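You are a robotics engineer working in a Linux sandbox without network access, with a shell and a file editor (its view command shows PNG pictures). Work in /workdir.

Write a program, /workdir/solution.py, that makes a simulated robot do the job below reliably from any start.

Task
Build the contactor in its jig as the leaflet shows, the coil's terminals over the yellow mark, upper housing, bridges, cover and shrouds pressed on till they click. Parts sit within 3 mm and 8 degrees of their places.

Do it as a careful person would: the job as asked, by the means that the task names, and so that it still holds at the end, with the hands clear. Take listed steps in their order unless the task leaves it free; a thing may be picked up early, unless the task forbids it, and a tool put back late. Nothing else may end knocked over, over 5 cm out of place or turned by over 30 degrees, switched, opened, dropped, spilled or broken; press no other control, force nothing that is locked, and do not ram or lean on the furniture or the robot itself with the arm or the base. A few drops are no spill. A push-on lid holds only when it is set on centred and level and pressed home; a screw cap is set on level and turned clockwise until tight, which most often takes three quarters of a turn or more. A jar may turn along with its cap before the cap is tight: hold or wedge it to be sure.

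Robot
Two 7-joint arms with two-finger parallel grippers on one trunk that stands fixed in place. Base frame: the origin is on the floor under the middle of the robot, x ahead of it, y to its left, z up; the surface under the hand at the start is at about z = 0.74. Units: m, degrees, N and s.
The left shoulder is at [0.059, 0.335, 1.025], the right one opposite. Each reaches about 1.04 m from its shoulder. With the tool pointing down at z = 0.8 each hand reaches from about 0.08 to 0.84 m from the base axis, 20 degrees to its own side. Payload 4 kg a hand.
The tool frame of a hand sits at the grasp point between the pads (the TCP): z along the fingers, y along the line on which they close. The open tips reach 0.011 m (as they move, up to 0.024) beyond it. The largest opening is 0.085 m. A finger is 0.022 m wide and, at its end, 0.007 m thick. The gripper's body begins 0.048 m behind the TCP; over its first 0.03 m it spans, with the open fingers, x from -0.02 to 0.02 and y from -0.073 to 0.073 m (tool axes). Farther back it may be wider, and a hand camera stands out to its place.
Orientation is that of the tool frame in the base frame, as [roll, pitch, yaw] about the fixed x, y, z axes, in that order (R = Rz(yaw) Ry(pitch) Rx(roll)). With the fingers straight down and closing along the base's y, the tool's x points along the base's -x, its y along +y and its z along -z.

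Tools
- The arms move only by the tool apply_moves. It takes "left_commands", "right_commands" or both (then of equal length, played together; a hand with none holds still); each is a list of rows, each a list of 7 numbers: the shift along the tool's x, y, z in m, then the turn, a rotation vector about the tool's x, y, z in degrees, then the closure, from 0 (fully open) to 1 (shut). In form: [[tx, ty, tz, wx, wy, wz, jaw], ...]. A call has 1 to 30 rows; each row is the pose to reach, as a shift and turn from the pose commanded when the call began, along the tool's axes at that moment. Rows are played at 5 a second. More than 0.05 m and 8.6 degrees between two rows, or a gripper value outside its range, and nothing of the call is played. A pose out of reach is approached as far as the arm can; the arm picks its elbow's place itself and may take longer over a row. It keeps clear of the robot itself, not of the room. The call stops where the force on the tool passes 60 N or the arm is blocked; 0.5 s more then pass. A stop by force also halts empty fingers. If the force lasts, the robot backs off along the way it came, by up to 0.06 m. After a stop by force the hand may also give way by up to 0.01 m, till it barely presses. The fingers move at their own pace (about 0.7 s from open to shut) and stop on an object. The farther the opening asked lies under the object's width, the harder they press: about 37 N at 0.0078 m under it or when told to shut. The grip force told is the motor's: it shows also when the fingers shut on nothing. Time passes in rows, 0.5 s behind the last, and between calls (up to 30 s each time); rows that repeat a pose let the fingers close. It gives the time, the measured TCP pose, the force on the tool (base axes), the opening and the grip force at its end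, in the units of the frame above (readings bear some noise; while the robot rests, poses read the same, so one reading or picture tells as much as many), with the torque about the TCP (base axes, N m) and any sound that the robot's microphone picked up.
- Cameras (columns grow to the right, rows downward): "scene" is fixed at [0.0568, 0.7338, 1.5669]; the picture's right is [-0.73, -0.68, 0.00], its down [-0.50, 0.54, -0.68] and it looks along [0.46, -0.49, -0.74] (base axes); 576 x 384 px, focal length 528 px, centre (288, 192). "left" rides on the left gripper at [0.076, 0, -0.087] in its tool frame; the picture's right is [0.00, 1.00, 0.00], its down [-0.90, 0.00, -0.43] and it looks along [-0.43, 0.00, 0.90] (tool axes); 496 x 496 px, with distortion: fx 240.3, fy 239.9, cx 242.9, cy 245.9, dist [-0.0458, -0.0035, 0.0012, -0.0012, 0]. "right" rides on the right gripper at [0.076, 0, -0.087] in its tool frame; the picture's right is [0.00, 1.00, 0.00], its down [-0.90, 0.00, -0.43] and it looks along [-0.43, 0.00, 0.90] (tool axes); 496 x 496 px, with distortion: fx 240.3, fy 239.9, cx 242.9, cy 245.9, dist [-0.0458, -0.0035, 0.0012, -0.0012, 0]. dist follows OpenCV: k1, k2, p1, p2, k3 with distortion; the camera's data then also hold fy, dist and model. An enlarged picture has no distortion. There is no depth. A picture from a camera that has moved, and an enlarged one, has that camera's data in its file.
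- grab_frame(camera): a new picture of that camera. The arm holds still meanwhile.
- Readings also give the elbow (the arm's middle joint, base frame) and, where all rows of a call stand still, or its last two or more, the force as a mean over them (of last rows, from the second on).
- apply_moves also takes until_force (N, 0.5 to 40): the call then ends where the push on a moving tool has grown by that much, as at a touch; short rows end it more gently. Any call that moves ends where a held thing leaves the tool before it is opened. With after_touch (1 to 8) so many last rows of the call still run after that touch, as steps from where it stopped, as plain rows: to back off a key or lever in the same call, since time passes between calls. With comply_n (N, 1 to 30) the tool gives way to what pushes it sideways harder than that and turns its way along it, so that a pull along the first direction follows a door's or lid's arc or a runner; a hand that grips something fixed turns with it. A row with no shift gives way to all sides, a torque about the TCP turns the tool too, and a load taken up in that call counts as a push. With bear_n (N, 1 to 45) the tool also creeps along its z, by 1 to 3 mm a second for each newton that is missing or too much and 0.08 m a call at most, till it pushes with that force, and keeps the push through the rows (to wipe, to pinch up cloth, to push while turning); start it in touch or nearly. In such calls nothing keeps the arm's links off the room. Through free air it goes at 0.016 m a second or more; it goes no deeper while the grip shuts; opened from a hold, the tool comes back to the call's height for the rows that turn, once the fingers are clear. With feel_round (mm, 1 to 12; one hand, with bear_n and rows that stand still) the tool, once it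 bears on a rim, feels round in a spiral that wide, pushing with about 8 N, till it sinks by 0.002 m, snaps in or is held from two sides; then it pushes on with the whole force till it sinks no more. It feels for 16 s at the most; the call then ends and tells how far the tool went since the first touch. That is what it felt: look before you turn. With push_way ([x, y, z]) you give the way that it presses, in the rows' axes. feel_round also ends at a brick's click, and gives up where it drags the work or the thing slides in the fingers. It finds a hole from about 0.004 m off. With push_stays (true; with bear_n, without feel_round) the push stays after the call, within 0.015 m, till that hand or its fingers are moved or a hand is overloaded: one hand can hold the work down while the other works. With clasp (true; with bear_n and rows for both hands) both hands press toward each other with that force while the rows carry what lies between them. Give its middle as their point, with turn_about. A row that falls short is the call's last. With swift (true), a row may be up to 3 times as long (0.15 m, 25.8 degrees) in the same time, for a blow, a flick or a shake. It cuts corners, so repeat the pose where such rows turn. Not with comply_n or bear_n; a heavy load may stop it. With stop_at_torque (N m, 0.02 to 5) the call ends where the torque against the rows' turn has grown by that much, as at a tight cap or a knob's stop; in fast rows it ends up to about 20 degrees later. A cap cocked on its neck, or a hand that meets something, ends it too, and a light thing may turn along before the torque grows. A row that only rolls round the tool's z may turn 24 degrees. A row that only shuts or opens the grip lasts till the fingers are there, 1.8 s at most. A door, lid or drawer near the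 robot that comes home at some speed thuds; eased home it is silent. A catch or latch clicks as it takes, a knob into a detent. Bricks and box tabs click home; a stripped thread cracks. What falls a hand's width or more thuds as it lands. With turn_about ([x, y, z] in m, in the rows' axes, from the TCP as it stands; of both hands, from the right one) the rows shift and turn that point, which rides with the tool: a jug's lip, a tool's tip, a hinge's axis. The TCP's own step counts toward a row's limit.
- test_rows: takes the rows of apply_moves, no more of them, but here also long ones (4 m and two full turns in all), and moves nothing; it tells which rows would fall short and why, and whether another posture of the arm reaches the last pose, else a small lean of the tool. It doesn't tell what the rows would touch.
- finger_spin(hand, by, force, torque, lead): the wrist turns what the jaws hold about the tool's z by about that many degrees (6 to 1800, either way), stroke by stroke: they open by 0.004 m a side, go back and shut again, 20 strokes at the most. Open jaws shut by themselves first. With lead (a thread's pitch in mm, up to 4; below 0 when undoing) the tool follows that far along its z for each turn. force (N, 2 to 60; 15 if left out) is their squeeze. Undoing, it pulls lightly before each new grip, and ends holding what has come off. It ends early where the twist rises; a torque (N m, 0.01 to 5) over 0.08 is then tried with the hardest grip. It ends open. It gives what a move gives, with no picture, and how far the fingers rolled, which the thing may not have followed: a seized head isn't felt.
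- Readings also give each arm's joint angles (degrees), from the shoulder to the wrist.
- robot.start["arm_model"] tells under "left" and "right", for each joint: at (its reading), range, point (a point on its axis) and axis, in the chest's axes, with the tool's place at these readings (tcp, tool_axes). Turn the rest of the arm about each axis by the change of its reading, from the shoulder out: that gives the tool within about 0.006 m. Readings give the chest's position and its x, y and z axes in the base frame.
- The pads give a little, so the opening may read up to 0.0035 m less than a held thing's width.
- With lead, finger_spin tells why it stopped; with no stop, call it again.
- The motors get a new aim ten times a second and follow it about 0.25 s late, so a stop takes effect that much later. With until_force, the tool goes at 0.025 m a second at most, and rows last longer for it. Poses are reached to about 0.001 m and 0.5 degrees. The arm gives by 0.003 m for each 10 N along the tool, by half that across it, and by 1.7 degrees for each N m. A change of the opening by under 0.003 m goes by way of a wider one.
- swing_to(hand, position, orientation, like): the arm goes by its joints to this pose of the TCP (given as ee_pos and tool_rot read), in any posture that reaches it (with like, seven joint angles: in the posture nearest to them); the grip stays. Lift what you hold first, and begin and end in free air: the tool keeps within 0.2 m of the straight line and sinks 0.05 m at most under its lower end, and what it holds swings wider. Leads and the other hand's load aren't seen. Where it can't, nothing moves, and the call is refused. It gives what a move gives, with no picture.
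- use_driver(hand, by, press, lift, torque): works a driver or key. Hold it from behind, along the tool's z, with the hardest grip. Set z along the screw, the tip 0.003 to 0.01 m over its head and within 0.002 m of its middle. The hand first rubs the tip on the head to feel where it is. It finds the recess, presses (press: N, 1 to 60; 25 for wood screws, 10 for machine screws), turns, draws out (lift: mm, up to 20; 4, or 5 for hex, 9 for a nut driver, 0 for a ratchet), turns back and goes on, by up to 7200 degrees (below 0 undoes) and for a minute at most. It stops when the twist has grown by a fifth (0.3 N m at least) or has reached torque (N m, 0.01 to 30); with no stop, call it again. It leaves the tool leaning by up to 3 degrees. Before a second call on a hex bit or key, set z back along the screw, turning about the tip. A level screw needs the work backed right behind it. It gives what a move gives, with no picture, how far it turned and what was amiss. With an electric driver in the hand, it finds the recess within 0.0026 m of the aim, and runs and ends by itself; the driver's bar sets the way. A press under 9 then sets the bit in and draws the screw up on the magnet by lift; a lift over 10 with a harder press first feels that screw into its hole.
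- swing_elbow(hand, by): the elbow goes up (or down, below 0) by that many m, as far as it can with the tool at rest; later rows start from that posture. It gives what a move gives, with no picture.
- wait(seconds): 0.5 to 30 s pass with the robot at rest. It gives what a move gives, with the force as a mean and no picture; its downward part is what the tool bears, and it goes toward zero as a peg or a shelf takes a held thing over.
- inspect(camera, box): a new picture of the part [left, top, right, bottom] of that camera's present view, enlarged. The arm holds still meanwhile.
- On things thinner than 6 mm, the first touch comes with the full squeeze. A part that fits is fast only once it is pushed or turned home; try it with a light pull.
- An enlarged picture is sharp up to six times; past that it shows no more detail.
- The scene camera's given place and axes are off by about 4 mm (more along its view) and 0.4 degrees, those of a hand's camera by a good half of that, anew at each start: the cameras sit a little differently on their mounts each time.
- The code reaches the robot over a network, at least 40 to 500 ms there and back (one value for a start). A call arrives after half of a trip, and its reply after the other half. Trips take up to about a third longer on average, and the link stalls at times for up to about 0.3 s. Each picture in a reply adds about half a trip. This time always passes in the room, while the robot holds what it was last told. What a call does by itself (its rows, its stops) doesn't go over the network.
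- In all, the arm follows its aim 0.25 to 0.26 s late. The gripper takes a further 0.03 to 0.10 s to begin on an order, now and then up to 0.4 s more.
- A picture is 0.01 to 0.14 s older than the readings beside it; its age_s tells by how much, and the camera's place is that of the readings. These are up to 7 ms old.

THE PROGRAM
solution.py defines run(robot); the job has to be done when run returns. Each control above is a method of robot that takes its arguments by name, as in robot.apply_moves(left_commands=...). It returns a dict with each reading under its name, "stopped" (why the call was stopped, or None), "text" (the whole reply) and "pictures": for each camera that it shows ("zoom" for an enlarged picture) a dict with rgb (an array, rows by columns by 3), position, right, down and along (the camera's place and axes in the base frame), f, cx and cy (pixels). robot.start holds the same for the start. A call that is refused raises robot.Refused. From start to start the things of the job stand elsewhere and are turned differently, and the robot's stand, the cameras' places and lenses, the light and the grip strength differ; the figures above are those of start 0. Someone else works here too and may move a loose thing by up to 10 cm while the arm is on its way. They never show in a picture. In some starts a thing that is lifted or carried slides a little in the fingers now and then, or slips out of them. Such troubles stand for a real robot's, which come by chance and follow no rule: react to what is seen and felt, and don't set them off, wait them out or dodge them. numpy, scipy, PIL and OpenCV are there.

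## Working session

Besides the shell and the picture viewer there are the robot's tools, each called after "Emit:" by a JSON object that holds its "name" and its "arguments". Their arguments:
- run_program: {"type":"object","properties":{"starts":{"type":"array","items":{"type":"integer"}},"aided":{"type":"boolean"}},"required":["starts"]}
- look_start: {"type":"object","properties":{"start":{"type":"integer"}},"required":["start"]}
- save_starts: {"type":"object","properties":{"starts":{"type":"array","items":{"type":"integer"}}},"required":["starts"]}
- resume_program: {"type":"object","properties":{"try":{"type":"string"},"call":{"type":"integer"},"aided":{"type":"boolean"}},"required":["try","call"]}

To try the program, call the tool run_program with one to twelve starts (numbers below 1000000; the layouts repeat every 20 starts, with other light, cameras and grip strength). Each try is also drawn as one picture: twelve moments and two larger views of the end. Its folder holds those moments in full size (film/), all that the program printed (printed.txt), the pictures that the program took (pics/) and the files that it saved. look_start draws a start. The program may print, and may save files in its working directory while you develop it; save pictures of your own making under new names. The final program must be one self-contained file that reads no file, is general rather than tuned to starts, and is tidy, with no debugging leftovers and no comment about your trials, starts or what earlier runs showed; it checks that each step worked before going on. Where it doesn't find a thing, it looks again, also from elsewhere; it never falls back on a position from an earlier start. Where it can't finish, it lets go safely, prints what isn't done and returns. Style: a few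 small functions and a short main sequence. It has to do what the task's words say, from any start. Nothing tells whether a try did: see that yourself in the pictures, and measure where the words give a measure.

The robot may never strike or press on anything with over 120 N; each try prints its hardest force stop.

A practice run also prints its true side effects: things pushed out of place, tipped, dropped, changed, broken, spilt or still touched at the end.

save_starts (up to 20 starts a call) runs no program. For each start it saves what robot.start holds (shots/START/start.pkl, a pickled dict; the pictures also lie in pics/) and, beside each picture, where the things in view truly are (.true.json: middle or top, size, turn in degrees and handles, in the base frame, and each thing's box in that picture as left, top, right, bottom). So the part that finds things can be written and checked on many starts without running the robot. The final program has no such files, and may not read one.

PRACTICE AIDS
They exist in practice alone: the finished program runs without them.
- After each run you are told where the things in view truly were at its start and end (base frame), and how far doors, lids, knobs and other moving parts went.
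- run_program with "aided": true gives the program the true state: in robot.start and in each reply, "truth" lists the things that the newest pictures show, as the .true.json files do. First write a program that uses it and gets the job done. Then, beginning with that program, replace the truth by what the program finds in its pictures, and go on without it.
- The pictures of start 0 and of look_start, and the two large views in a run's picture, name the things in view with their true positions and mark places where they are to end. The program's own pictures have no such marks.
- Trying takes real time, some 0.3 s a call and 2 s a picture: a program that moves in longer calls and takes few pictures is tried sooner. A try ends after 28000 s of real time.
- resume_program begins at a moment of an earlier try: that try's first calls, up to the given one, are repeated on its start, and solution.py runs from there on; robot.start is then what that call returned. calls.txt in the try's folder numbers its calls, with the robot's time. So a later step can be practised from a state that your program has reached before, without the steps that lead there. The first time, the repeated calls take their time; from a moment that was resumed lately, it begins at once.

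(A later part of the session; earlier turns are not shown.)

```bash
cd /workdir; cat src/c_vision.py
```

```text
# ------------------------------------------------------------------ vision

BINS = 12
MARGIN = 40
CLOSE = (3, 2.2, 1.6, 1.2, 0.9, 0.7, 0.6)
FREE = np.diag([0.3, 0.3, 0.3, 0.05, 0.05, 0.05])


class View:
    """An enlarged picture of a hand's camera."""

    def __init__(self, hand, picture):
        self.hand, self.tool, self.rgb = hand, hand.pose, picture["rgb"]
        self.f, self.centre = picture["f"], np.array([picture["cx"], picture["cy"]])
        self.size = np.array(self.rgb.shape[1::-1])
        self.memo = {}

    @property
    def camera(self):
        return self.tool @ self.hand.mount

    def pixels(self, points):
        """Where points given in the camera's axes show."""
        return self.centre + self.f * points[..., :2] / np.maximum(points[..., 2:], 1)

    def off_middle(self, points):
        """How far from the picture's middle points show; 1 at its rim."""
        return abs(2 * self.pixels(carry(inv(self.camera), points)) / self.size - 1).max(-1)

    def screened(self, points, screens):
        """Which points lie behind the screens, given as (boxes, pose)."""
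        behind = np.zeros(len(points), bool)
        for boxes, pose in screens:
            local = carry(inv(pose), np.vstack([points[~behind], self.camera[:3, 3]]))
            behind[~behind] = hidden(local[:-1], local[-1], boxes)
        return behind

    def blurred(self, sigma):
        return cv2.GaussianBlur(np.sqrt(self.rgb / np.float32(255) + 0.01), (0, 0), sigma)

    def colours(self):
        """A mask for each of the COLOURS."""
        red, green, blue = np.moveaxis(np.log((cv2.blur(self.rgb, (3, 3)) + 8.0) / (self.hand.white + 8)), 2, 0)
        tone = np.dstack([np.degrees(np.arctan2(green - blue, red - green)), np.hypot(green - blue, red - green), green])
        return [cv2.inRange(tone, span[::2], span[1::2]) / np.float32(255) for span in COLOURS.values()]

    def cues(self, cell):
        """Coarse maps, so many pixels to a cell, of edges in BINS directions and of colours."""
        if cell not in self.memo:
            image = self.blurred(max(0.7, cell / 4))
            gx, gy = (cv2.Scharr(image, -1, *way, scale=max(0.7, cell / 4) / 32) for way in ((1, 0), (0, 1)))
            power, cos, sin = ((part).sum(2) for part in (gx * gx + gy * gy, gy * gy - gx * gx, -2 * gx * gy))
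            ways = [np.maximum(cos * np.cos(a) + sin * np.sin(a), 0) ** 2 / (power + 0.014 ** 2) ** 2
                    for a in np.linspace(0, 2 * np.pi, BINS, endpoint=False, dtype=np.float32)]
            maps = np.array([cv2.resize(m, None, fx=1 / cell, fy=1 / cell, interpolation=cv2.INTER_AREA)
                             for m in ways + self.colours()])
            maps[:BINS] -= maps[:BINS].mean(0)
            maps = np.array([cv2.GaussianBlur(cv2.dilate(m, np.ones((3, 3))), (0, 0), 0.8) for m in maps])
            maps[BINS:] = 2 * maps[BINS:] - 2
            self.memo[cell] = np.pad(np.int8(maps * 60), [(0, 0)] + 2 * [(2 * MARGIN,) * 2])
        return self.memo[cell]

    def rate(self, shape, poses, shifts, grain):
        """How well the shape matches at each pose, moved by each shift, to within about the grain."""
        to_camera = inv(self.camera)
        local = to_camera @ poses
        middle = carry(local[0], [shape.middle])
        cell = max(2, round(grain * self.f / middle[0, 2]))
        maps = self.cues(cell)
        sight = ((inv(local)[:, :3, 3] - shape.middle) @ SIGHTS.T).argmax(1)
        edges, faces = (sample[sight] for sample in shape.samples)
        at = self.pixels(carry(local, np.hstack([shape.edges[edges], shape.faces[faces]])))
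        way = self.pixels(carry(local, shape.edges[edges] + shape.along[edges])) - at[:, :edges.shape[1]]
        layer = np.hstack([np.rint(np.arctan2(way[..., 1], way[..., 0]) * BINS / np.pi) % BINS, BINS + shape.paint[faces]])
        at = np.clip((at + 0.5) // cell + 2 * MARGIN, MARGIN, np.array(maps.shape[:0:-1]) - MARGIN - 1)
        moved = np.rint((self.pixels(middle + shifts @ to_camera[:3, :3].T) - self.pixels(middle)) / cell)
        index = (layer * maps[0].size + at @ [1, maps.shape[2]]).astype(int)
        offset = (np.clip(moved, -MARGIN, MARGIN) @ [1, maps.shape[2]]).astype(int)
        return np.array([maps.take(row[:, None] + offset).sum(0, np.int16) for row in index]) / (60 * edges.shape[1])

    def edge_near(self, at, normal, reach):
        """Offset along each normal of the best edge within reach (in pixels), and its strength from 0 to 1."""
        sigma = max(0.8, round(reach / 4) / 2)
        if ("blur", sigma) not in self.memo:
            self.memo["blur", sigma] = self.blurred(sigma)
        steps, pitch = np.linspace(-reach, reach, 25, retstep=True)
        lines = at[:, None] + steps[:, None] * normal[:, None]
        aside = 2.5 * sigma * normal[:, None, ::-1] * [1, -1]
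        profile = sum(cv2.remap(self.memo["blur", sigma], np.float32(lines + k * aside), None, cv2.INTER_LINEAR,
                                borderMode=cv2.BORDER_REPLICATE) for k in (-1, 0, 1))
        slope = norm(profile[:, 2:] - profile[:, :-2], axis=2) * sigma / (6 * pitch)
        before, here, after = slope[:, :-2], slope[:, 1:-1], slope[:, 2:]
        peak = here * ((here > before) & (here >= after))
        offset = steps[2:-2] + pitch * np.clip((before - after) / (2 * (before - 2 * here + after) - 1e-9), -0.5, 0.5)
        best = np.arange(len(at)), (peak / (peak + 0.03) * np.exp(-1.5 * (steps[2:-2] / reach) ** 2)).argmax(1)
        return offset[best], peak[best] ** 2 / (peak[best] ** 2 + 0.012 ** 2)

    def terms(self, shape, pose, reach, screens=()):
        """Rows for each edge point that shows: its miss, its weight, and how it follows the shape and the camera."""
        local = inv(self.camera) @ pose
        points, along = carry(local, shape.edges), shape.along @ local[:3, :3].T
        at, plane = self.pixels(points), np.cross(unit(points), along)
        shown = (norm(plane, axis=1) > 0.3) & (at > 3).all(1) & (at < self.size - 4).all(1)
        shown[shown] = ~self.screened(carry(pose, shape.edges[shown]), [(shape.boxes, pose), *screens])
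        if shown.sum() < 5:
            return np.zeros((0, 14))
        points, at, plane = points[shown], at[shown], unit(plane[shown])
        offset, weight = self.edge_near(at, unit(plane[:, :2]), reach * self.f / points[:, 2].mean())
        miss = offset * norm(plane[:, :2], axis=1) * points[:, 2] / self.f
        push = plane @ local[:3, :3]
        return np.c_[miss, weight, push, np.radians(np.cross(shape.edges[shown] - shape.middle, push)),
                     -plane, np.radians(np.cross(plane, points))]


def solve(terms, reach, stiffness):
    """The step that best removes the misses, caring little for those that do not agree."""
    miss, slopes, step = terms[:, 0], terms[:, 2:2 + len(stiffness)], np.zeros(len(stiffness))
    for _ in range(5):
        weighted = slopes.T * terms[:, 1] / (1 + ((miss - slopes @ step) / (0.3 * reach)) ** 2)
        step = np.linalg.solve(weighted @ slopes + stiffness, weighted @ miss)
    return step


def nudged(shape, pose, step):
    """The pose after a step about the shape's middle."""
    return pose @ frame(*shape.middle) @ twist(step) @ frame(*-shape.middle)


def refine(views, shape, pose, reaches=CLOSE, screens=(), stiffness=FREE):
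    """The pose near by that fits the pictures best, and the share of the shape's edges that are then found."""
    for reach in reaches:
        terms = np.vstack([view.terms(shape, pose, reach, screens) for view in views])
        pose = nudged(shape, pose, solve(terms, reach, stiffness))
    return pose, terms[:, 1] @ np.exp(-(2 * terms[:, 0] / reach) ** 2) / (len(terms) + 5)


def confined(way):
    """A stiffness that allows no shift along a direction, and no turn but about it."""
    across = np.outer(way, way)
    return FREE + 1e6 * np.block([[across, 0 * across], [0 * across, np.eye(3) - across]])


@cache
def attitudes(shape, tilt, grain, tipped=False):
    """Poses of the shape with its lowest point at the origin: upright or, if tipped, on any face; tilted up to so much."""
    step = min(24, np.degrees(3.5 * grain / shape.radius))
    poses = [frame(yaw=yaw) for yaw in np.arange(0, 360 / shape.turns, step / 1.5)]
    faces = shape.ups if tipped else UP[None]
    for up in [*faces[faces[:, 2] < 1], *sphere(step)[1:]]:
        if angle(faces, up).min() <= tilt + 0.1 and bearing(up) % 360 < 360 / shape.turns:
            poses += [frame(yaw=yaw) @ raised(up) for yaw in np.arange(0, 360, step)]
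    poses = np.array(poses)
    poses[:, :2, 3] = -carry(poses, [shape.middle])[:, 0, :2]
    poses[:, 2, 3] = -carry(poses, shape.corners)[..., 2].min(1)
    return poses


def best_poses(views, shape, poses, shifts, grain, count=1):
    """The shifted poses that match the pictures best, as (score, pose), no two turned alike."""
    scores = sum(view.rate(shape, poses, shifts, grain) for view in views) / len(views)
    tops, found = scores.max(1), []
    for _ in range(count):
        k = tops.argmax()
        found.append((tops[k], shifted(poses[k], shifts[scores[k].argmax()])))
        tops[np.einsum("nij,ij->n", poses[:, :3, :3], poses[k, :3, :3]) > 2.7] = -1
    return found


def judged(views, name, pose, reaches=CLOSE, screens=(), stiffness=FREE):
    """The thing that fits the pictures near a pose, scored by its edges and colours."""
    shape = SHAPES[name]
    pose, share = refine(views, shape, pose, reaches, screens, stiffness)
    match = np.mean([view.rate(shape, pose[None], np.zeros((1, 3)), reaches[-1]) for view in views])
    return Thing(name, pose, (share + match) / 2)


def ranked(things):
    return sorted(things, key=lambda thing: -thing.score)


def scan_large(views, name, turns, places, grain):
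    """Likely poses of something that spans several pictures, given its turns and places 25 mm apart."""
    shifts = lattice((-10, 10, -10, 10, 0, 0), grain)
    found = []
    for place in places:
        near = sorted(views, key=lambda view: view.off_middle([place]))[:4]
        (score, pose), = best_poses(near, SHAPES[name], frame(*place) @ turns, shifts, grain)
        found.append(Thing(name, pose, score))
    return ranked(found)


def scan(tiles, name, places, tilt, tipped, count, screens=()):
    """Likely poses of a part in pictures from high up, given places 40 mm apart."""
    def search(place, tile, turns):
        return *best_poses([tile], shape, frame(*place) @ turns, shifts, 1.4)[0], place, tile

    shape, shifts = SHAPES[name], lattice((-19.5, 19.5, -19.5, 19.5, 4, 4), 2.8)
    upright, tilted = attitudes(shape, 0, 1.6, tipped), attitudes(shape, tilt, 1.6, tipped)
    aside = np.array([tile.off_middle(places) + tile.screened(places, screens) for tile in tiles]).T
    rough = [search(place, tiles[off.argmin()], upright) for place, off in zip(places, aside) if off.min() < 1]
    closer = [search(place, tile, tilted) for _, _, place, tile in sorted(rough, key=lambda found: -found[0])[:count]]
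    return ranked(judged([tile], name, pose, (3, 2.2, 1.6, 1.2, 1.0)) for _, pose, _, tile in closer)


def laid_flat(shape, pose, floor):
    """The pose turned onto its nearest face and set on a floor."""
    up = pose[2, :3]
    level = nudged(shape, pose, [0, 0, 0, *turning(shape.ups[(shape.ups @ up).argmax()], up)])
    return shifted(level, UP * (floor - carry(level, shape.corners)[:, 2].min()))


def polished(views, thing, ways, stiffness=FREE):
    """The best of the fits that begin a step aside, since close edges are easily taken for each other."""
    return ranked([thing] + [judged(views, thing.name, shifted(thing.pose, way), CLOSE[3:], stiffness=stiffness)
                             for way in ways])[0]


def pin_down(views, part, tilt):
    """A part that is known to within about 10 mm, measured from close pictures."""
    name, shape, foot = part.name, part.shape, carry(part.pose, part.shape.corners)[:, 2].min()
    low, high = (foot - 22, foot + 12) if foot > TABLE + 20 else (TABLE - 1, TABLE + 9 + 8 * part.tipped)
    grain = max(1.0, shape.radius / 30)
    turns = frame(*part.middle[:2], (low + high) / 2) @ attitudes(shape, tilt, grain, part.tipped)
    shifts = lattice((-11, 11, -11, 11, (low - high) / 2, (high - low) / 2), 2 * grain)
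    starts = best_poses(views, shape, turns, shifts, grain, 6)
    best = polished(views, ranked(judged(views, name, pose) for _, pose in starts)[0], 1.5 * sphere(60))
    flat = [laid_flat(shape, best.pose, floor) for floor in (TABLE, TABLE + 8)]
    flat = ranked(judged(views, name, pose, stiffness=confined(pose[2, :3])) for pose in flat)[0]
    flat = polished(views, flat, lattice((-1.2, 1.2, -1.2, 1.2, 0, 0), 1.2), confined(flat.pose[2, :3]))
    return flat if flat.score > best.score - 0.04 else best


def loose_terms(view, shape, pose):
    """Terms for a pose that may be 10 mm off, by way of the pose that fits this view alone."""
    (_, own), = best_poses([view], shape, pose[None], lattice((-12, 12, -12, 12, 0, 0), 1), 1.5)
    own = refine([view], shape, own, CLOSE[:5])[0]
    terms = view.terms(shape, own, 1)
    terms[:, 0] += terms[:, 2:8] @ between(pose @ frame(*shape.middle), own @ frame(*shape.middle))
    return terms


def calibrate(hand, views, jig):
    """Correct the hand camera's place from pictures of the jig, and give the jig as this hand sees it."""
    pose = laid_flat(jig.shape, jig.pose, TABLE)
    for reach in (6, 4, 2, 1.5, 1, 1, 0.7, 0.7):
        terms = [loose_terms(view, jig.shape, pose) if reach > 3 else view.terms(jig.shape, pose, reach) for view in views]
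        step = solve(np.vstack(terms), reach, block_diag(confined(UP), FREE))
        pose, hand.mount = nudged(jig.shape, pose, step[:6]), hand.mount @ twist(step[6:])
    return judged(views, jig.name, pose, CLOSE[-2:], stiffness=confined(UP))
```

```bash
cd /workdir; cat src/d_hand.py src/e_bench.py
```

```text
# ------------------------------------------------------------------ hands

MOUNT = frame(76, 0, -86.5, yaw=90, roll=-25.49)
FULL = 85.0
NOTHING = np.zeros((0, 3))


def tip_reach(opening):
    """How far the fingertips reach beyond the TCP."""
    return np.sqrt(57.15 ** 2 - (opening / 2 - 5.2) ** 2) - 32.8


def finger_boxes(opening):
    """The fingertips, and with room to spare the rest of the fingers, in the tool's axes."""
    y, z = opening / 2, tip_reach(opening)
    return np.reshape(both((-11, 11, y, y + 7, z - 7, z)) + both((-11, 11, y, y + 14, z - 38, z - 8))
                      + both((-21, 21, 0, min(y + 36, 76), -45, z - 38)), (-1, 3, 2))


def finger_points(opening):
    return np.vstack([lattice(box, step) for box, step in zip(finger_boxes(opening), [(2.4, 3.5, 7)] * 2 + [(5.5, 7, 6)] * 2)])


def hand_points(opening):
    """Points that outline a hand, in the tool's axes."""
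    body = [(-24, 24, -77, 77, -90, -43), (-66, 50, -48, 48, -210, -76), (50, 107, -22, 22, -125, -75),
            (30, 88, -50, 50, -170, -118)]
    return np.vstack([finger_points(opening), *(lattice(box, 14) for box in finger_boxes(opening)[4:]),
                      *(lattice(box, 24) for box in body)])


def clearance(points, things, enough=20):
    """The least distance of each set of points from the table and the things, as far as it is under enough."""
    flat = points.reshape(-1, 3)
    room = np.minimum(flat[:, 2] - TABLE, enough)
    for thing in things:
        corners = carry(thing.pose, thing.shape.corners)
        near = np.flatnonzero(flat[:, 2] < corners[:, 2].max() + enough)
        near = near[((flat[near] > corners.min(0) - enough) & (flat[near] < corners.max(0) + enough)).all(1)]
        room[near] = np.minimum(room[near], -thing.hull_depth_of(flat[near]))
    return room.reshape(points.shape[:-1]).min(-1)


class Hand:
    """One arm with its gripper and camera."""

    def __init__(self, robot, side):
        self.robot, self.side = robot, side
        self.sign = 1 if side == "left" else -1
        self.shoulder = np.array([60, 335 * self.sign, 1025])
        self.mount, self.lens = MOUNT, robot.start["pictures"][side]
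        pixels = self.lens["rgb"].reshape(-1, 3)
        self.white = np.median(pixels[pixels[:, 1] >= np.percentile(pixels[:, 1], 60)], axis=0)
        self.opening = FULL
        self.load, self.heard = NOTHING, ""
        self.read(robot.start)

    def read(self, reply):
        roll, pitch, yaw = reply[self.side + "_tool_rot"]
        self.pose = frame(*np.multiply(reply[self.side + "_ee_pos"], 1000), yaw, pitch, roll)
        self.width = reply[self.side + "_gripper_width"] * 1000
        self.force = np.array(reply[self.side + "_ft_force"])
        self.joints = reply[self.side + "_joint angles"]
        self.heard += reply.get("heard") or ""
        return reply

    def wrist(self, pose):
        return pose[:3, 3] - 309.5 * pose[:3, 2] - self.shoulder

    def posture(self, pose):
        """Stretch of the arm, bend of the wrist and turn of the last joint at a pose, with the elbow up."""
        wrist = self.wrist(pose)
        stretch = norm(wrist)
        drop = np.degrees(np.arccos(np.clip((stretch ** 2 + 314.3 ** 2 - 420.8 ** 2) / (628.6 * stretch), -1, 1)))
        forearm = twist([0, 0, 0, *unit(np.cross(UP, wrist)) * drop])[:3, :3] @ unit(wrist)
        return stretch, angle(forearm, pose[:3, 2]), bearing(forearm @ pose[:3, :3])

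    def strain(self, pose):
        """A cost for poses near the arm's limits; infinite beyond them."""
        stretch, bend, turn = self.posture(pose)
        if not (255 < stretch < 726 and 18 < bend < 110 and abs(turn) < 160):
            return np.inf
        return max(0, stretch - 700) / 4 + max(0, abs(turn) - 110) / 3 + max(0, 35 - bend) / 2

    def play(self, poses, step=45, **options):
        """Go through the poses in rows of at most a step, with the present opening."""
        while True:
            path = [pose for a, b in zip([self.pose, *poses], poses) for pose in stepped(a, b, step)]
            rows = [[*(between(self.pose, pose) / [1000, 1000, 1000, 1, 1, 1]).tolist(), 1 - self.opening / FULL]
                    for pose in path[:30]]
            reply = self.read(self.robot.apply_moves(**{self.side + "_commands": rows}, **options))
            poses = path[30:]
            if reply["stopped"] or not poses:
                return reply

    def slide(self, goal, step=30, **options):
        """Go straight to a pose near by."""
        return self.play([goal], step, **options)

    def settle(self, goal, within=0.4):
        """Correct the pose in damped steps, since the joints stick and overshoot."""
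        for _ in range(8):
            way = between(self.pose, goal)
            if norm((goal - self.pose)[:2, 3]) < within and norm(way[:3]) < 1.5 and norm(way[3:]) < 0.6:
                break
            self.slide(self.pose @ twist(way * (0.9 if norm(way[:3]) > 2.5 else 0.45)))

    def set_opening(self, opening):
        self.opening = float(np.clip(opening, 0, FULL))
        return self.play([self.pose])

    def heading_and_lean(self, pose, turn):
        """A pose's heading, unwrapped to suit the last joint's turn, and its lean."""
        lean = turning(-UP, pose[:3, 2])
        middle = bearing(self.wrist(pose)) + turn
        return np.r_[middle + wrap(bearing((twist([0, 0, 0, *-lean]) @ pose)[:3, 0]) - middle), lean]

    def within_reach(self, pose):
        """The pose, drawn in or out till the arm reaches it."""
        wrist = self.wrist(pose)
        level = np.sqrt(max(np.clip(norm(wrist), 255, 728) ** 2 - wrist[2] ** 2, 1))
        return shifted(pose, np.r_[unit(wrist[:2]) * level - wrist[:2], 0])

    def pose_of(self, state):
        return self.within_reach(put(tool(state[3], state[4:]), state[:3]))

    def route(self, goal, things):
        """Poses that lead to the goal over the things in the way; with a load, as low as is safe."""
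        def divided(a, b):
            count = max(norm((b - a)[:3]) / pace, (abs(b - a)[3] + norm((b - a)[4:])) / 7, 0.1)
            return np.linspace(a, b, int(np.ceil(count)) + 1)

        points = np.vstack([hand_points(max(self.opening, self.width)), self.load])
        pace = 25 if len(self.load) else 35
        ends = np.array([np.r_[self.pose[:3, 3], self.heading_and_lean(self.pose, -self.sign * self.joints[6])],
                         np.r_[goal[:3, 3], self.heading_and_lean(goal, self.posture(goal)[2])]])
        states = divided(*ends)
        if len(self.load):
            states[:, 2] = ends[:, 2].min()
        for state in states[1:-1]:
            need = min(17, *norm((ends - state) * [1, 1, 0, 2, 2, 2, 2], axis=1))
            while clearance(carry(self.pose_of(state), points), things) < need:
                state[2] += 8
                if state[2] > 1150:
                    raise Trouble("no free way for the %s hand" % self.side)
        states[[0, -1], 2] = ends[:, 2]
        states[:, 2] = maximum_filter1d(states[:, 2], 3)
        corners = [ends[0], *states, ends[1]]
        return [self.pose_of(state) for a, b in zip(corners, corners[1:]) if norm(b - a) > 0.5
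                for state in divided(a, b)[1:]]

    def travel(self, goal, things, within=8):
        """Go to a pose; where there is room, raise an elbow that has strayed."""
        stopped = self.play(self.route(goal, things) + [goal])["stopped"]
        roomy = not len(self.load) and clearance(carry(self.pose, hand_points(FULL)), things, 40) > 35
        if not stopped and roomy and abs(wrap(self.joints[2])) > 35:
            self.read(self.robot.swing_elbow(hand=self.side, by=0.3))
            note("swung", between(self.pose, goal), self.joints[2])
        if not stopped and norm(between(self.pose, goal)) > 8:
            stopped = self.play(self.route(goal, things) + [goal])["stopped"]
        if stopped or norm(between(self.pose, goal)) > within:
            raise Trouble("the %s hand did not get there (%s)" % (self.side, stopped))

    def park(self, things):
        rest = put(tool(self.sign * 30), (330, self.sign * 540, 1050))
        if norm(between(self.pose, rest)) > 20:
            self.travel(rest, things, 100)

    def picture(self, box):
        """An enlarged picture of a box of the camera's view."""
        box = [int(np.clip(edge, 0, 496)) for edge in box]
        reply = self.robot.inspect(camera=self.side, box=box)
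        self.heard += reply.get("heard") or ""
        return View(self, reply["pictures"]["zoom"])

    def picture_of(self, point, radius):
        """An enlarged picture of a ball around a point."""
        x, y, z = carry(inv(self.pose @ self.mount), [point])[0]
        spread = 1 + self.lens["dist"][0] * (x * x + y * y) / z ** 2
        u, v = self.lens["cx"] + self.lens["f"] * spread * x / z, self.lens["cy"] + self.lens["f"] * spread * y / z
        half = max(42, self.lens["f"] * radius * norm([x, y, z]) / z ** 2)
        return self.picture([u - half, v - half, u + half, v + half])

    def view_from(self, pose, point, radius, things):
        """Go to a pose, or as near as the arm gets, and picture a ball around a point."""
        self.travel(pose, things, 100)
        return self.picture_of(point, radius)

    def vantage(self, point, spots, things, leans=(0, 12, 24), headings=range(0, 360, 20)):
        """The handiest tool poses, all turned alike, that have the point at the given spots of the tool frame."""
        outward = unit(np.cross(point - self.shoulder, UP))
        now = self.heading_and_lean(self.pose, -self.sign * self.joints[6])[0]
        options = []
        for heading, lean in product(headings, {*leans, *np.negative(leans)}):
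            turned = tool(heading, outward * lean)
            poses = [put(turned, point - turned[:3, :3] @ spot) for spot in spots]
            swing = abs(self.heading_and_lean(poses[0], self.posture(poses[0])[2])[0] - now)
            options.append((max(map(self.strain, poses)) + abs(lean) + swing / 15, poses))
        for cost, poses in sorted(options, key=lambda option: option[0]):
            if cost < np.inf and all(clearance(carry(pose, hand_points(FULL)), things) > 15 for pose in poses):
                return poses
        return []


# ------------------------------------------------------------------ the bench

# The loose parts, the plainest to see first: how many there are, and how far they may lie tilted.
KIT = {"armature": (1, 18), "bobbin": (1, 18), "cover": (1, 18), "housing": (1, 18), "bridge": (3, 60),
       "contact": (6, 180), "spring": (1, 30), "shroud": (2, 18), "core": (1, 18)}

WHOLE_TABLE = lattice((260, 900, -620, 620, TABLE, TABLE), 40)
# Views of the jig: the hand's turn and lean, and where the jig is in the tool's axes.
CALIBRATION = [(-90, 0, (-10, 0, 110)), (-30, 0, (40, 0, 290)), (0, 18, (20, 0, 120)), (90, 0, (20, 0, 110)),
               (90, 22, (70, 20, 130))]


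class Bench:
    """What stands on the table, as far as the hands have seen it."""

    def __init__(self, robot):
        self.robot, self.hands, self.move = robot, [Hand(robot, "left"), Hand(robot, "right")], None
        self.furniture, self.built, self.loose, self.last_look, self.misses = [], [], [], [], []

    def things(self, but=None):
        return [thing for thing in self.furniture + self.built + self.loose if thing is not but]

    def use(self, hand):
        """Get the other hand out of this one's way."""
        for other in self.hands:
            if other is not hand:
                other.park(self.things())
        return hand

    def tile(self, hand, x, y):
        """A picture of a patch of the table from above the leaflet's height."""
        point = np.array([x, y, TABLE])
        poses = hand.vantage(point, [(52, 0, 315)], self.things(), headings=range(-60, 61, 20))
        return [hand.view_from(pose, point, 160, self.things()) for pose in poses]

    def survey(self):
        """Pictures of the whole table, and one wide picture of the far side from each hand."""
        tiles, wide = [], []
        for hand in self.hands:
            self.use(hand)
            for row, y in enumerate((525, 315, 105)):
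                for x in (360, 560, 760)[::(-1) ** row]:
                    tiles += self.tile(hand, x, y * hand.sign)
            wide.append(hand.picture([0, 0, 496, 496]))
        return tiles, wide

    def find_furniture(self, tiles, wide):
        def facing(roll, step):
            return np.array([frame(yaw=yaw, roll=roll) for yaw in np.arange(-116, -63, step)])

        places = lattice((550, 950, -400, 400, TABLE, TABLE), 25)
        pose = scan_large(wide, "leaflet", facing(60.5, 2), places, 5)[0].pose
        self.furniture = [judged(wide, "leaflet", pose, (12, 9, 6, 4, 3), stiffness=confined(pose[2, :3]))]
        mats = scan_large(tiles, "mat", facing(0, 2), lattice((375, 750, -500, 500, TABLE, TABLE), 25), 4)
        for mat in mats[0], next(mat for mat in mats if norm(mat.middle - mats[0].middle) > 300):
            self.furniture.append(judged(tiles, "mat", mat.pose, (6, 4, 3, 2), stiffness=confined(UP)))
        places = lattice((400, 720, -280, 280, TABLE, TABLE), 40)
        self.built = scan(tiles, "base", places, 0, False, 3)[:1]

    def calibrate(self, hand, tiles):
        """Look at the jig from several sides and heights, to learn how the hand's camera sits on its mount."""
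        jig = self.built[0]
        views = [tile for tile in tiles if tile.hand is hand and tile.off_middle([jig.middle]) < 0.9]
        ahead = bearing(jig.middle - hand.shoulder)
        for turn, lean, spot in CALIBRATION:
            headings = ahead + turn * hand.sign + np.array([-15, 0, 15])
            for pose in hand.vantage(jig.middle, [spot], self.things(), (lean, lean + 8, lean + 16), headings):
                views.append(hand.view_from(pose, jig.middle, 90, self.things()))
        self.built[0] = calibrate(hand, views, jig)

    def on_table(self, places):
        """Those of the places on the table that nothing known stands on."""
        return places[np.all([thing.depth_of(places + 10 * UP) < (-12 if thing.name == "leaflet" else 10)
                              for thing in self.things() if thing.name != "mat"], axis=0)]

    def on_work(self):
        """Places on the jig and on what is built in it."""
        points = carry(self.built[0].pose, lattice((-72, 72, -48, 48, -2, 110), (24, 24, 4)))
        solid = np.any([thing.hull_depth_of(points) > -1 for thing in self.built], axis=0)
        return points[solid & ~np.roll(solid, -1)]

    def has_room(self, part):
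        """Whether a part can be where it seems to be, clear of the known things."""
        return all(thing.depth_of(part.column).max() < -3 for thing in self.loose + self.furniture[:1]) and not self.is_built(part)

    def is_built(self, part):
        """Whether a part seems to be where the work is; only a fallen one can lie in its hollows."""
        return any((thing.hull_depth_of if part.tipped and thing.name != part.name else thing.depth_of)([part.middle]) > 0
                   for thing in self.built)

    def find_parts(self, tiles, name, places, tipped=False):
        """Add the parts of this name that are not known yet and show in the tiles; fallen ones, if tipped."""
        count, tilt = KIT[name]
        count -= sum(thing.name == name for thing in self.things())
        screens = [(leaflet.shape.hull, leaflet.pose) for leaflet in self.furniture[:1]]
        found = [part for area in [self.on_table(places)] + [self.on_work()] * tipped if count
                 for part in scan(tiles, name, area, tilt, tipped, 10 + 4 * count, screens)]
        for part in sorted(found, key=lambda part: 0.25 * self.doubtful(part) - part.score):
            part.tipped = tipped
            if count and part.score > 0.4 and self.has_room(part) and not self.ruled_out(part):
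                self.loose.append(part)
                count -= 1

    def take_stock(self, tiles):
        self.loose = []
        for name in KIT:
            self.find_parts(tiles, name, WHOLE_TABLE)

    def ruled_out(self, part):
        """Whether two close looks have not found such a part there."""
        return sum(name == part.name and norm(spot - part.middle) < 15 for name, spot in self.misses) > 1

    def doubtful(self, part):
        """Whether the letters of a mat's label, or a fitted part of the same kind, could pass for this part."""
        spots = [carry(inv(mat.pose), [part.middle])[0] for mat in self.furniture[1:]]
        return (any(abs(x) < 62 and abs(y + 130) < 10 for x, y, _ in spots)
                or any(thing.name == part.name and thing.depth_of(part.column).max() > -5 for thing in self.built))

    def look_at(self, hand, point, radius):
        """Two close pictures of a ball around a point, from different sides."""
        for farther in np.array([1, 1.5, 2.2]) * max(1, radius / 60):
            poses = hand.vantage(point, [(15, 65, 85 * farther), (70, -60, 90 * farther)], self.things())
            if poses:
                return [hand.view_from(pose, point, radius, self.things()) for pose in poses]
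        raise Trouble("the %s hand finds no place to look from" % hand.side)

    def nearest_hand(self, point):
        return self.use(min(self.hands, key=lambda hand: norm(point - hand.shoulder)))

    def search(self, name, point=None):
        """Look for a missing part around a point or, with none, for all loose parts on the whole table."""
        if point is None:
            tiles, places = self.survey()[0], WHOLE_TABLE
            self.take_stock(tiles)
        else:
            tiles = self.tile(self.nearest_hand(point), *point[:2])
            places = lattice((-120, 120, -120, 120, TABLE, TABLE), 40) + point * [1, 1, 0]
        self.find_parts(tiles, name, places, True)
        note("search", name, point, [p for p in self.loose if p.name == name])

    def locate(self, name):
        """The loose part of this name that lies nearest to the jig, measured closely; gives it and the hand."""
        def turn_of(part):
            return part.failures * 1000 + norm(part.middle - self.built[0].middle) if part.score > 0 else 0

        for look in range(6):
            if not any(part.name == name for part in self.loose):
                self.search(name)
            part = min((part for part in self.loose if part.name == name), key=turn_of, default=None)
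            if part is None:
                break
            if part.score > 0:
                hand = self.nearest_hand(part.middle)
                seen = pin_down(self.look_at(hand, part.middle, part.shape.radius + 18), part, KIT[name][1])
                note("close", part, seen)
                seen.tipped = True
                if seen.score > 0.32 and not self.is_built(seen):
                    part.pose, part.score = seen.pose, seen.score
                    self.loose = [other for other in self.loose if other is part or part.depth_of(other.column).max() < 0]
                    return part, hand
                self.misses.append((name, part.middle))
            self.loose.remove(part)
            self.search(name, None if look == 3 else part.middle)
        raise Trouble("no %s is to be seen" % name)
```

```bash
cd /workdir; cat src/f_plan.py; cat src/g_job.py
```

```text
# ------------------------------------------------------------------ grasps

# For each part, the axes along which the fingers may close, each with the box that they then pinch.
GRIPS = {
    "core": [(1, (-6.7, 6.7, -6.7, 6.7, 0, 29.5)), (0, (-25.8, 25.8, -6.7, 6.7, 0, 29.5))],
    "bobbin": [(1, (-13.2, 13.2, -23.1, 21, 17, 29.8)), (0, (-17.9, 17.9, -16.9, 16.9, 0, 29.8))],
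    "spring": [(1, (-5, 5, -12.4, 12.4, 0, 12)), (2, (-12.4, 12.4, -12.4, 12.4, 0, 12))],
    "armature": [(1, (-4.5, 4.5, -21.8, 21.8, 31.6, 45.3)), (0, (-4.5, 4.5, -4.8, 4.8, 31.6, 45.3)),
                 (0, (-25.6, 25.6, -6.5, 6.5, 0.3, 26.6)), (1, (-25.6, 25.6, -6.5, 6.5, 0.3, 26.6))],
    "housing": [(1, (-44, 44, -28, 28, 0, 37.2)), (2, (-22.4, 22.4, -25.4, 25.4, 0, 41.2))],
    "contact": [(1, (-6.8, 6.8, -5.9, 5.9, 0, 14.4)), (0, (-6.8, 6.8, -5.9, 5.9, 0, 14.4))],
    "bridge": [(1, (-6, 6, -6, 6, 0, 13.2)), (0, (-6, 6, -6, 6, 0, 13.2))],
    "cover": [(1, (-26.3, 26.3, -27.8, 27.8, 0, 21.8)), (0, (-26.3, 26.3, -27.8, 27.8, 0, 21.8))],
    "shroud": [(1, (-8, 8, -27.9, 27.9, 13, 22.7)), (0, (-8, 8, -27.9, 27.9, 18.4, 22.7))],
}
GAP, RELEASE = 11, 5


class Grasp:
    """A way to turn the tool against a part, and the places on its faces where the fingers may then pinch it."""

    def __init__(self, name, axis, box, sign, pitch):
        box, across = np.reshape(box, (3, 2)), sign * np.eye(3)[axis]
        along = twist([0, 0, 0, *across * pitch])[:3, :3] @ (-UP if axis < 2 else np.eye(3)[0])
        self.name, self.width = name, np.ptp(box[axis])
        self.centre = frame(*box.mean(1))
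        self.centre[:3, :3] = np.c_[np.cross(across, along), across, along]
        self.face = carry(inv(self.centre), lattice(box, np.where(across, 1e4, 1)))

    @cached_property
    def holds(self):
        """Tool poses in the part's axes that pinch nothing else of it, and a cost for each."""
        x, _, z = self.face.T
        tips = lattice((-12, 12, 0, 0, z.min() + 4, min(z.max() + 2, z.min() + 25)), (3, 1, 1.2))
        area = ((abs(x - tips[:, :1]) < 10.5) & (z < tips[:, 2:] - 1)).sum(1) / 2.3
        poses = np.array([self.centre @ frame(*tip - UP * tip_reach(self.width)) for tip in tips])
        inside = depth_in(carry(poses, hand_points(self.width + 3)).reshape(-1, 3), SHAPES[self.name].hull)
        good = (area > 25) & (inside.reshape(len(poses), -1).max(1) < -0.6)
        return poses[good], 600 / area[good] + 0.5 * abs(tips[good, 0])

    def slant(self, pose, lean):
        """A cost for how the tool slants with the part at a pose; infinite where it leans by more than so much."""
        at = pose @ self.centre
        leaning, roll = angle(at[:3, 2], -UP), abs(at[2, 1])
        return leaning / 5 + 20 * roll + 200 * max(0, roll - 0.5) if leaning <= lean and roll < 0.7 else np.inf

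    def crowding(self, pose, gap, things):
        """A cost for each hold, by the room that the open and the shut hand have with the part at a pose."""
        points = np.vstack([hand_points(self.width + gap), finger_points(self.width)])
        room = clearance(carry(pose @ self.holds[0], points), things, 4)
        return np.where(room > 0.6, 9 / np.maximum(room, 0.6) - 2.25, np.inf)


@cache
def grasps(name):
    return [Grasp(name, axis, box, sign, pitch) for axis, box in GRIPS[name]
            for sign in (1, -1) for pitch in np.arange(0, 360, 7.5)]


class Move:
    """A hand takes a part, seen as lying at the start, by a hold and sets it at a goal."""

    def __init__(self, hand, grasp, hold, start, goal, cost):
        self.hand, self.grasp, self.hold, self.start, self.goal, self.cost = hand, grasp, hold, start, goal, cost


def alike(name, pose):
    """The poses in which a part looks the same."""
    return [pose @ frame(yaw=yaw) for yaw in np.arange(0, 360, 360 / SHAPES[name].turns)]


def effort(hand, pose, grasp, lean):
    """A cost for the arm's posture and the tool's slant with a part at a pose."""
    at, slant = pose @ grasp.centre @ frame(z=-20), grasp.slant(pose, lean)
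    return slant if slant == np.inf else slant + max(hand.strain(at), hand.strain(shifted(at, 55 * UP)))


def plan(hand, part, goals, lean, things):
    """The cheapest move of a part to one of the goals, given as (cost, pose); or None."""
    best = Move(hand, None, None, None, None, np.inf)
    options = [(effort(hand, start, grasp, 56), start, grasp)
               for start, grasp in product(alike(part.name, part.pose)[:6], grasps(part.name))]
    for first, start, grasp in sorted(options, key=lambda option: option[0]):
        if first >= best.cost or not len(grasp.holds[0]):
            continue
        ends = sorted(((extra + effort(hand, goal, grasp, lean), goal) for extra, goal in goals), key=lambda end: end[0])
        if first + ends[0][0] + grasp.holds[1].min() < best.cost:
            taking = first + grasp.holds[1] + grasp.crowding(start, GAP, things)
            for last, goal in ends[:8]:
                if last + taking.min() < best.cost:
                    costs = last + taking + grasp.crowding(goal, RELEASE, things)
                    if costs.min() < best.cost:
                        best = Move(hand, grasp, grasp.holds[0][costs.argmin()], start, goal, costs.min())
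    return best if best.grasp else None


def lying(shape, up, yaw, spot):
    """The pose of a shape that lies on a spot with a direction up."""
    pose = frame(yaw=yaw) @ raised(up)
    return shifted(pose, spot - [*carry(pose, [shape.middle])[0, :2], carry(pose, shape.corners)[:, 2].min()])


def landings(shape, up, now):
    """Directions up, tipped toward the present one, from which a shape that is let go settles with the first up."""
    for tip in (0, 10, 20) if angle(up, now) > 25 else (0,):
        tipped, less, more = (twist([0, 0, 0, *unit(turning(up, now)) * by])[:3, :3] @ up for by in (tip, tip + 7, tip + 8))
        if tip == 0 or shape.height(more) > shape.height(less):
            yield tipped


@cache
def ladder(name):
    """The ways that a part can lie: how many moves stand it up, the direction up, and the grasps for the first move."""
    def free(grasp, up, lean):
        pose = lying(shape, up, 0, TABLE * UP)
        return grasp.slant(pose, lean) < np.inf and len(grasp.holds[0]) > 0 and grasp.crowding(pose, GAP, []) < np.inf

    shape = SHAPES[name]
    rungs = [(0, UP, [grasp for grasp in grasps(name) if np.any(free(grasp, UP, 20))])]
    for moves in (1, 2, 3):
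        better = [up for _, up, _ in rungs]
        for up in shape.ups[(shape.ups @ np.transpose(better)).max(1) < 0.999]:
            goals = [tipped for goal in better for tipped in landings(shape, goal, up)]
            useful = [grasp for grasp in grasps(name) if np.any(taken := free(grasp, up, 53))
                      and any(np.any(taken & free(grasp, goal, 42)) for goal in goals)]
            rungs += [(moves, up, useful)] if useful else []
    return rungs


# ------------------------------------------------------------------ handling

NUDGES = (0, 0), (0, 1), (0, -1), (1, 0), (-1, 0), (2, 0), (-2, 0)


def screens_of(things):
    return [(thing.shape.boxes, thing.pose) for thing in things]


def fingers(hand):
    return [(finger_boxes(hand.width), hand.pose)]


def between_pads(held, grasp):
    """A part's pose in the tool's axes, once the pads have turned it square and pushed it to their middle."""
    pinched = held @ grasp.centre
    square = twist([0, 0, 0, *turning(pinched[:3, 1], np.eye(3)[1])]) @ pinched
    return put(square, pinched[:3, 3] * [1, 0, 1]) @ inv(grasp.centre)


def aside(view, a, b):
    """How far apart two things' middles are across a view."""
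    return norm(np.cross(a.middle - b.middle, unit(a.middle - view.camera[:3, 3])))


def let_go(hand, gap=RELEASE):
    """Open the fingers a little and draw them back."""
    hand.set_opening(hand.width + gap)
    hand.load = NOTHING
    hand.slide(hand.pose @ frame(z=-40))


def holding(move):
    return len(move.hand.load) > 0 and move.hand.width > move.grasp.width - 4


def pick(bench, part, move):
    """Take a part and lift it."""
    hand, at = bench.use(move.hand), move.start @ move.hold
    top = carry(inv(move.hold), part.shape.corners)[:, 2].min()
    hand.opening = min(FULL, move.grasp.width + GAP)
    hand.travel(at @ frame(z=top - tip_reach(hand.opening) - 14), bench.things())
    view = hand.picture_of(part.middle, part.shape.radius + 8)
    seen = judged([view], part.name, move.start, screens=fingers(hand))
    note("last look", seen.score, aside(view, seen, part))
    if seen.score < 0.3 or aside(view, seen, part) > 2:
        raise Trouble("the %s is no longer where it was" % part.name)
    if not hand.slide(at, 6, until_force=6)["stopped"]:
        hand.settle(at, 0.6)
    move.held = between_pads(inv(hand.pose) @ move.start, move.grasp)
    if norm(between(at, hand.pose)[:3]) < 3:
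        hand.set_opening(0)
    note("picked", hand.width, move.grasp.width, hand.force, between(at, hand.pose))
    if abs(hand.width - move.grasp.width) > 3.5:
        let_go(hand, GAP * (hand.width < move.grasp.width + GAP - 2))
        raise Trouble("the fingers missed the %s" % part.name)
    move.strips = strips(move)
    bench.loose.remove(part)
    bench.move, hand.load = move, carry(move.held, lattice(part.shape.bounds, 8))
    hand.slide(shifted(hand.pose, 24 * UP), 12)


def strips(move):
    """Strips of a picture of the held part, 20 mm long, that cross its edges the way that it could slide."""
    hand, part = move.hand, Thing(move.grasp.name, move.hand.pose @ move.held)
    view = hand.picture_of(part.middle, part.shape.radius + 12)
    LOG[-1].update(held=move.held.tolist(), name=part.name, grip=move.grasp.width)
    points = carry(part.pose, part.shape.edges[abs(part.shape.along @ move.held[1, :3]) > 0.6])
    points = points[~view.screened(points, [(finger_boxes(move.grasp.width), hand.pose), *screens_of([part])])]
    points = carry(inv(view.camera), points)
    lines = view.pixels(points[:, None] + np.outer(np.linspace(-10, 10, 101), [0, 1, 0]))
    slope = norm(cv2.Sobel(view.blurred(0.25 * view.f / points[:, 2].mean()), -1, 0, 1), axis=2)
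    return cv2.remap(slope / (slope + 0.04), np.float32(lines), None, cv2.INTER_LINEAR)


def check_grip(move):
    """Make sure that the part still lies in the fingers as it did when they shut."""
    if not holding(move):
        raise Trouble("the %s has slipped out" % move.grasp.name)
    match = cv2.matchTemplate(strips(move), move.strips[:, 40:61], cv2.TM_CCOEFF_NORMED)[0]
    note("in hand", move.hand.width, (match.argmax() - 40) / 5, match.max(), match[36:45].max())
    if match[35:46].max() < max(0.15, match.max() - 0.05):
        raise Trouble("the %s has slid in the fingers" % move.grasp.name)


def set_down(bench, move):
    """Set the held part down at the move's goal."""
    hand = move.hand
    hand.travel(shifted(move.goal, 20 * UP) @ inv(move.held), bench.things())
    hand.slide(shifted(hand.pose, -32 * UP), 2, until_force=3)
    note("set down", between(move.goal, hand.pose @ move.held), hand.force)
    bench.loose.append(Thing(move.grasp.name, hand.pose @ move.held, 1))
    bench.loose[-1].tipped = bench.loose[-1].tilt > 10
    let_go(hand, GAP)


def lower(move, height, force, nudge=(0, 0)):
    """Lower the held part toward a height over its seat till it meets a force; gives the height that it is at."""
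    hand = move.hand
    hand.slide(shifted(move.goal, height * UP) @ inv(move.held) @ frame(*nudge), 3, until_force=force)
    return (hand.pose @ move.held - move.goal)[2, 3]


def insert(bench, move, depth, clicks):
    """Feel the held part into its seat and, if it clicks, press it home; gives whether it surely has latched."""
    hand = move.hand
    hand.travel(shifted(move.goal, (depth + 12) * UP) @ inv(move.held), bench.things())
    for nudge in NUDGES:
        check_grip(move)
        hand.settle(shifted(move.goal, (depth + 2) * UP) @ inv(move.held) @ frame(*nudge), 0.3)
        snaps = hand.heard.count("snap")
        height = lower(move, -4, 5, nudge)
        note("down", nudge, between(move.goal, hand.pose @ move.held), hand.force)
        for force in (12, 22, 34):
            if clicks and hand.heard.count("snap") == snaps and height < 3:
                height = lower(move, -force, force, nudge)
                note("press", force, between(move.goal, hand.pose @ move.held), hand.force)
        if height < 7 and hand.heard.count("snap") > snaps if clicks else height < 1.7:
            let_go(hand)
            return clicks and height < 3
        hand.slide(shifted(hand.pose, (depth + 6 - height) * UP), 10)
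    raise Trouble("the %s does not go in" % move.grasp.name)


def press(bench, part):
    """Press on a part's top with both fingertips."""
    hand = bench.nearest_hand(part.middle)
    hand.opening = np.ptp(part.shape.bounds[1]) - 7
    top = part.pose @ frame(z=part.shape.bounds[2, 1] + tip_reach(hand.opening) + 12)
    above = min((top @ frame(yaw=yaw, roll=180) for yaw in (0, 180)), key=hand.strain)
    hand.travel(above, bench.things())
    hand.settle(above)
    hand.slide(above @ frame(z=36), 3, until_force=20)
    note("pressed", part, between(above, hand.pose))
    hand.slide(above, 10)


def clear_spot(bench, hand, part):
    """A spot on a mat with room for the part, handy for the hand and near to the jig and the part."""
    spots = np.vstack([carry(mat.pose, lattice((-75, 75, -90, 95, 8, 8), 15)) for mat in bench.furniture[1:]])
    room = -np.max([thing.depth_of(spots) for thing in bench.things(but=part) if thing.name != "mat"], axis=0)
    far = np.maximum(norm(spots - hand.shoulder, axis=1), 620)
    far += (norm(spots - bench.built[0].middle, axis=1) + norm(spots - part.middle, axis=1)) / 4
    return spots[np.argmin(far / 5 - np.minimum(room, 70 + part.shape.radius))]


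def rests(bench, hand, part):
    """Ways to set a part down, upright or on the way there and handy for the next grasp, as (cost, pose)."""
    shape, spot, goals = part.shape, clear_spot(bench, hand, part), []
    for (moves, up, useful), yaw in product(ladder(part.name), range(0, 360, 20)):
        settled = lying(shape, up, yaw, spot)
        cost = 150 * moves + min(effort(hand, settled, grasp, 56) for grasp in useful)
        for tipped in landings(shape, up, part.pose[2, :3]) if cost < np.inf else ():
            pose = settled @ twist([0, 0, 0, *turning(tipped, up)])
            goals.append((cost + angle(up, tipped) / 2, shifted(pose, UP * (spot[2] - carry(pose, shape.corners)[:, 2].min()))))
    return goals


def recover(bench):
    """After a mishap, set down what a hand still holds, or note where it lost the part."""
    move = bench.move
    if move is None or not len(move.hand.load):
        return
    hand, part = move.hand, Thing(move.grasp.name, move.hand.pose @ move.held)
    if holding(move):
        hand.slide(shifted(hand.pose, 24 * UP), 12)
        move.goal = min(rests(bench, hand, part), key=lambda goal: goal[0] + effort(hand, goal[1], move.grasp, 56))[1]
        return set_down(bench, move)
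    note("lost", part, hand.width)
    let_go(hand, move.grasp.width)
    back = (move.start - part.pose)[:2, 3]
    spot = part.pose[:2, 3] + unit(back) * min(norm(back), 50)  # the hand stops some way past where the part fell
    bench.loose.append(Thing(part.name, put(part.pose, [*spot, TABLE])))


# ------------------------------------------------------------------ the job

# The leaflet's steps: the part, what it sits on and where, how far it slides in, and whether it clicks.
STEPS = [("core", "base", frame(z=5.2), 45, False),
         ("bobbin", "core", frame(z=9.9), 21, False),
         ("spring", "bobbin", frame(z=29.9), 3, False),
         ("armature", "bobbin", frame(z=23.9), 18, False),
         ("housing", "base", frame(z=46), 46, True),
         *(("contact", "housing", frame(35 * side, y, 30.4, 90 + 90 * side), 6, False)
           for y in (-17, 17, 0) for side in (1, -1)),
         *(("bridge", "armature", frame(0, y, 45.3), 8, True) for y in (0, -17, 17)),
         ("cover", "housing", frame(z=37.2), 15, True),
         *(("shroud", "housing", frame(35.3 * side, 0, 30.4), 12, True) for side in (1, -1))]


def seat_on(bench, name, place):
    """A place on a built part, by where the last look at the jig shows that part."""
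    host = next(thing for thing in bench.built if thing.name == name)
    if name != "base":
        seen = judged(bench.last_look, name, host.pose, CLOSE[2:], screens_of(bench.built), confined(UP))
        note("host", name, seen.score, between(host.pose, seen.pose))
        if norm(between(host.pose, seen.pose)) < 4:
            host.pose = seen.pose
    return host.pose @ place


def centred(bench, seat):
    """A seat drawn toward the jig's axis, for a part that must pass both its loose host and the housings."""
    return shifted(seat, 0.4 * (bench.built[0].pose - seat)[:3, 3] * [1, 1, 0])


def sits(part, seat):
    """Whether a part is within 2.5 mm and 7 degrees of a seat."""
    turn = min(norm(between(goal, part.pose)[3:]) for goal in alike(part.name, seat))
    return norm(part.middle - Thing(part.name, seat).middle) < 2.5 and (part.tilt if part.shape.turns > 2 else turn) < 7


def check_seat(bench, hand, name, seat, clicked):
    """Look whether the part sits in its place; if not, it counts as loose again."""
    part = Thing(name, seat, 1)
    bench.built.append(part)
    bench.last_look = bench.look_at(hand, carry(bench.built[0].pose, [UP * (part.middle[2] - TABLE - 5)])[0], 56)
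    seen = judged(bench.last_look, name, seat, screens=screens_of(bench.built[:-1]))
    LOG[-1].update(seat=seat.tolist(), name=name)
    note("placed", seen.score, between(seat, seen.pose))
    if not clicked and (seen.score < 0.3 or not sits(seen, seat)):
        bench.loose.append(bench.built.pop())
        raise Trouble("the %s does not sit in its place" % name)


def relatch(bench):
    """If a catch was heard to pop open, press on every latched part that can be reached."""
    for _ in range(2):
        if any("pop" in hand.heard for hand in bench.hands):
            for hand in bench.hands:
                hand.heard = ""
            covered = any(part.name == "cover" for part in bench.built)
            for part in bench.built:
                if part.name in (("cover", "shroud") if covered else ("housing", "bridge")):
                    press(bench, part)


def fit(bench, name, seat, depth, clicks):
    """Fetch a part and fit it, or else set it down so that the next grasp can; gives whether it is fitted."""
    part, hand = bench.locate(name)
    if sits(part, seat):
        if clicks:
            press(bench, part)
        bench.loose.remove(part)
        check_seat(bench, hand, name, seat, clicks)
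        return True
    direct = plan(hand, part, [(0, goal) for goal in alike(name, seat)], 40, bench.things(but=part))
    move = direct or plan(hand, part, rests(bench, hand, part), 42, bench.things(but=part))
    note("plan", bool(direct), move and (move.hand.side, move.cost, move.grasp.width, carry(move.hold, [UP * tip_reach(move.grasp.width)]), angle(move.hold[:3, 2], -UP), angle(move.goal[:3, 2], UP)))
    part.failures += 1
    if move is None:
        raise Trouble("there is no room to grasp the %s" % name)
    pick(bench, part, move)
    if direct:
        check_seat(bench, hand, name, seat, insert(bench, move, depth, clicks))
    else:
        set_down(bench, move)
    return bool(direct)


def install(bench, name, host, place, depth, clicks):
    """Do one of the STEPS, trying again after a mishap."""
    seat = seat_on(bench, host, place)
    if name in ("bobbin", "armature"):
        seat = centred(bench, seat)
    for _ in range(12):
        try:
            recover(bench)
            if fit(bench, name, seat, depth, clicks):
                return
        except Trouble as trouble:
            print("Trying again:", trouble)
    raise Trouble("the %s could not be fitted" % name)


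def prepare(bench):
    tiles, wide = bench.survey()
    bench.find_furniture(tiles, wide)
    for hand in bench.hands[::-1]:
        bench.calibrate(bench.use(hand), tiles)
    bench.take_stock(tiles)
    note(bench.built, [between(MOUNT, h.mount) for h in bench.hands], [(p.name, p.score) for p in bench.loose])


def attempt(action, bench):
    try:
        action(bench)
    except (Trouble, bench.robot.Refused) as trouble:
        print("Stopped:", trouble)


def build(bench):
    prepare(bench)
    for step in STEPS:
        note("==", len(bench.built) - 1, step[0], CLOCK[0])
        install(bench, *step)
        relatch(bench)


def clear_away(bench):
    for hand in bench.hands:
        hand.park(bench.things())


def run(robot):
    bench = Bench(robot)
    for action in build, recover, clear_away:
        attempt(action, bench)
    left = [step[0] for step in STEPS[max(len(bench.built) - 1, 0):]]
    print("Not fitted: " + ", ".join(left) if left else "The contactor is built.")
```

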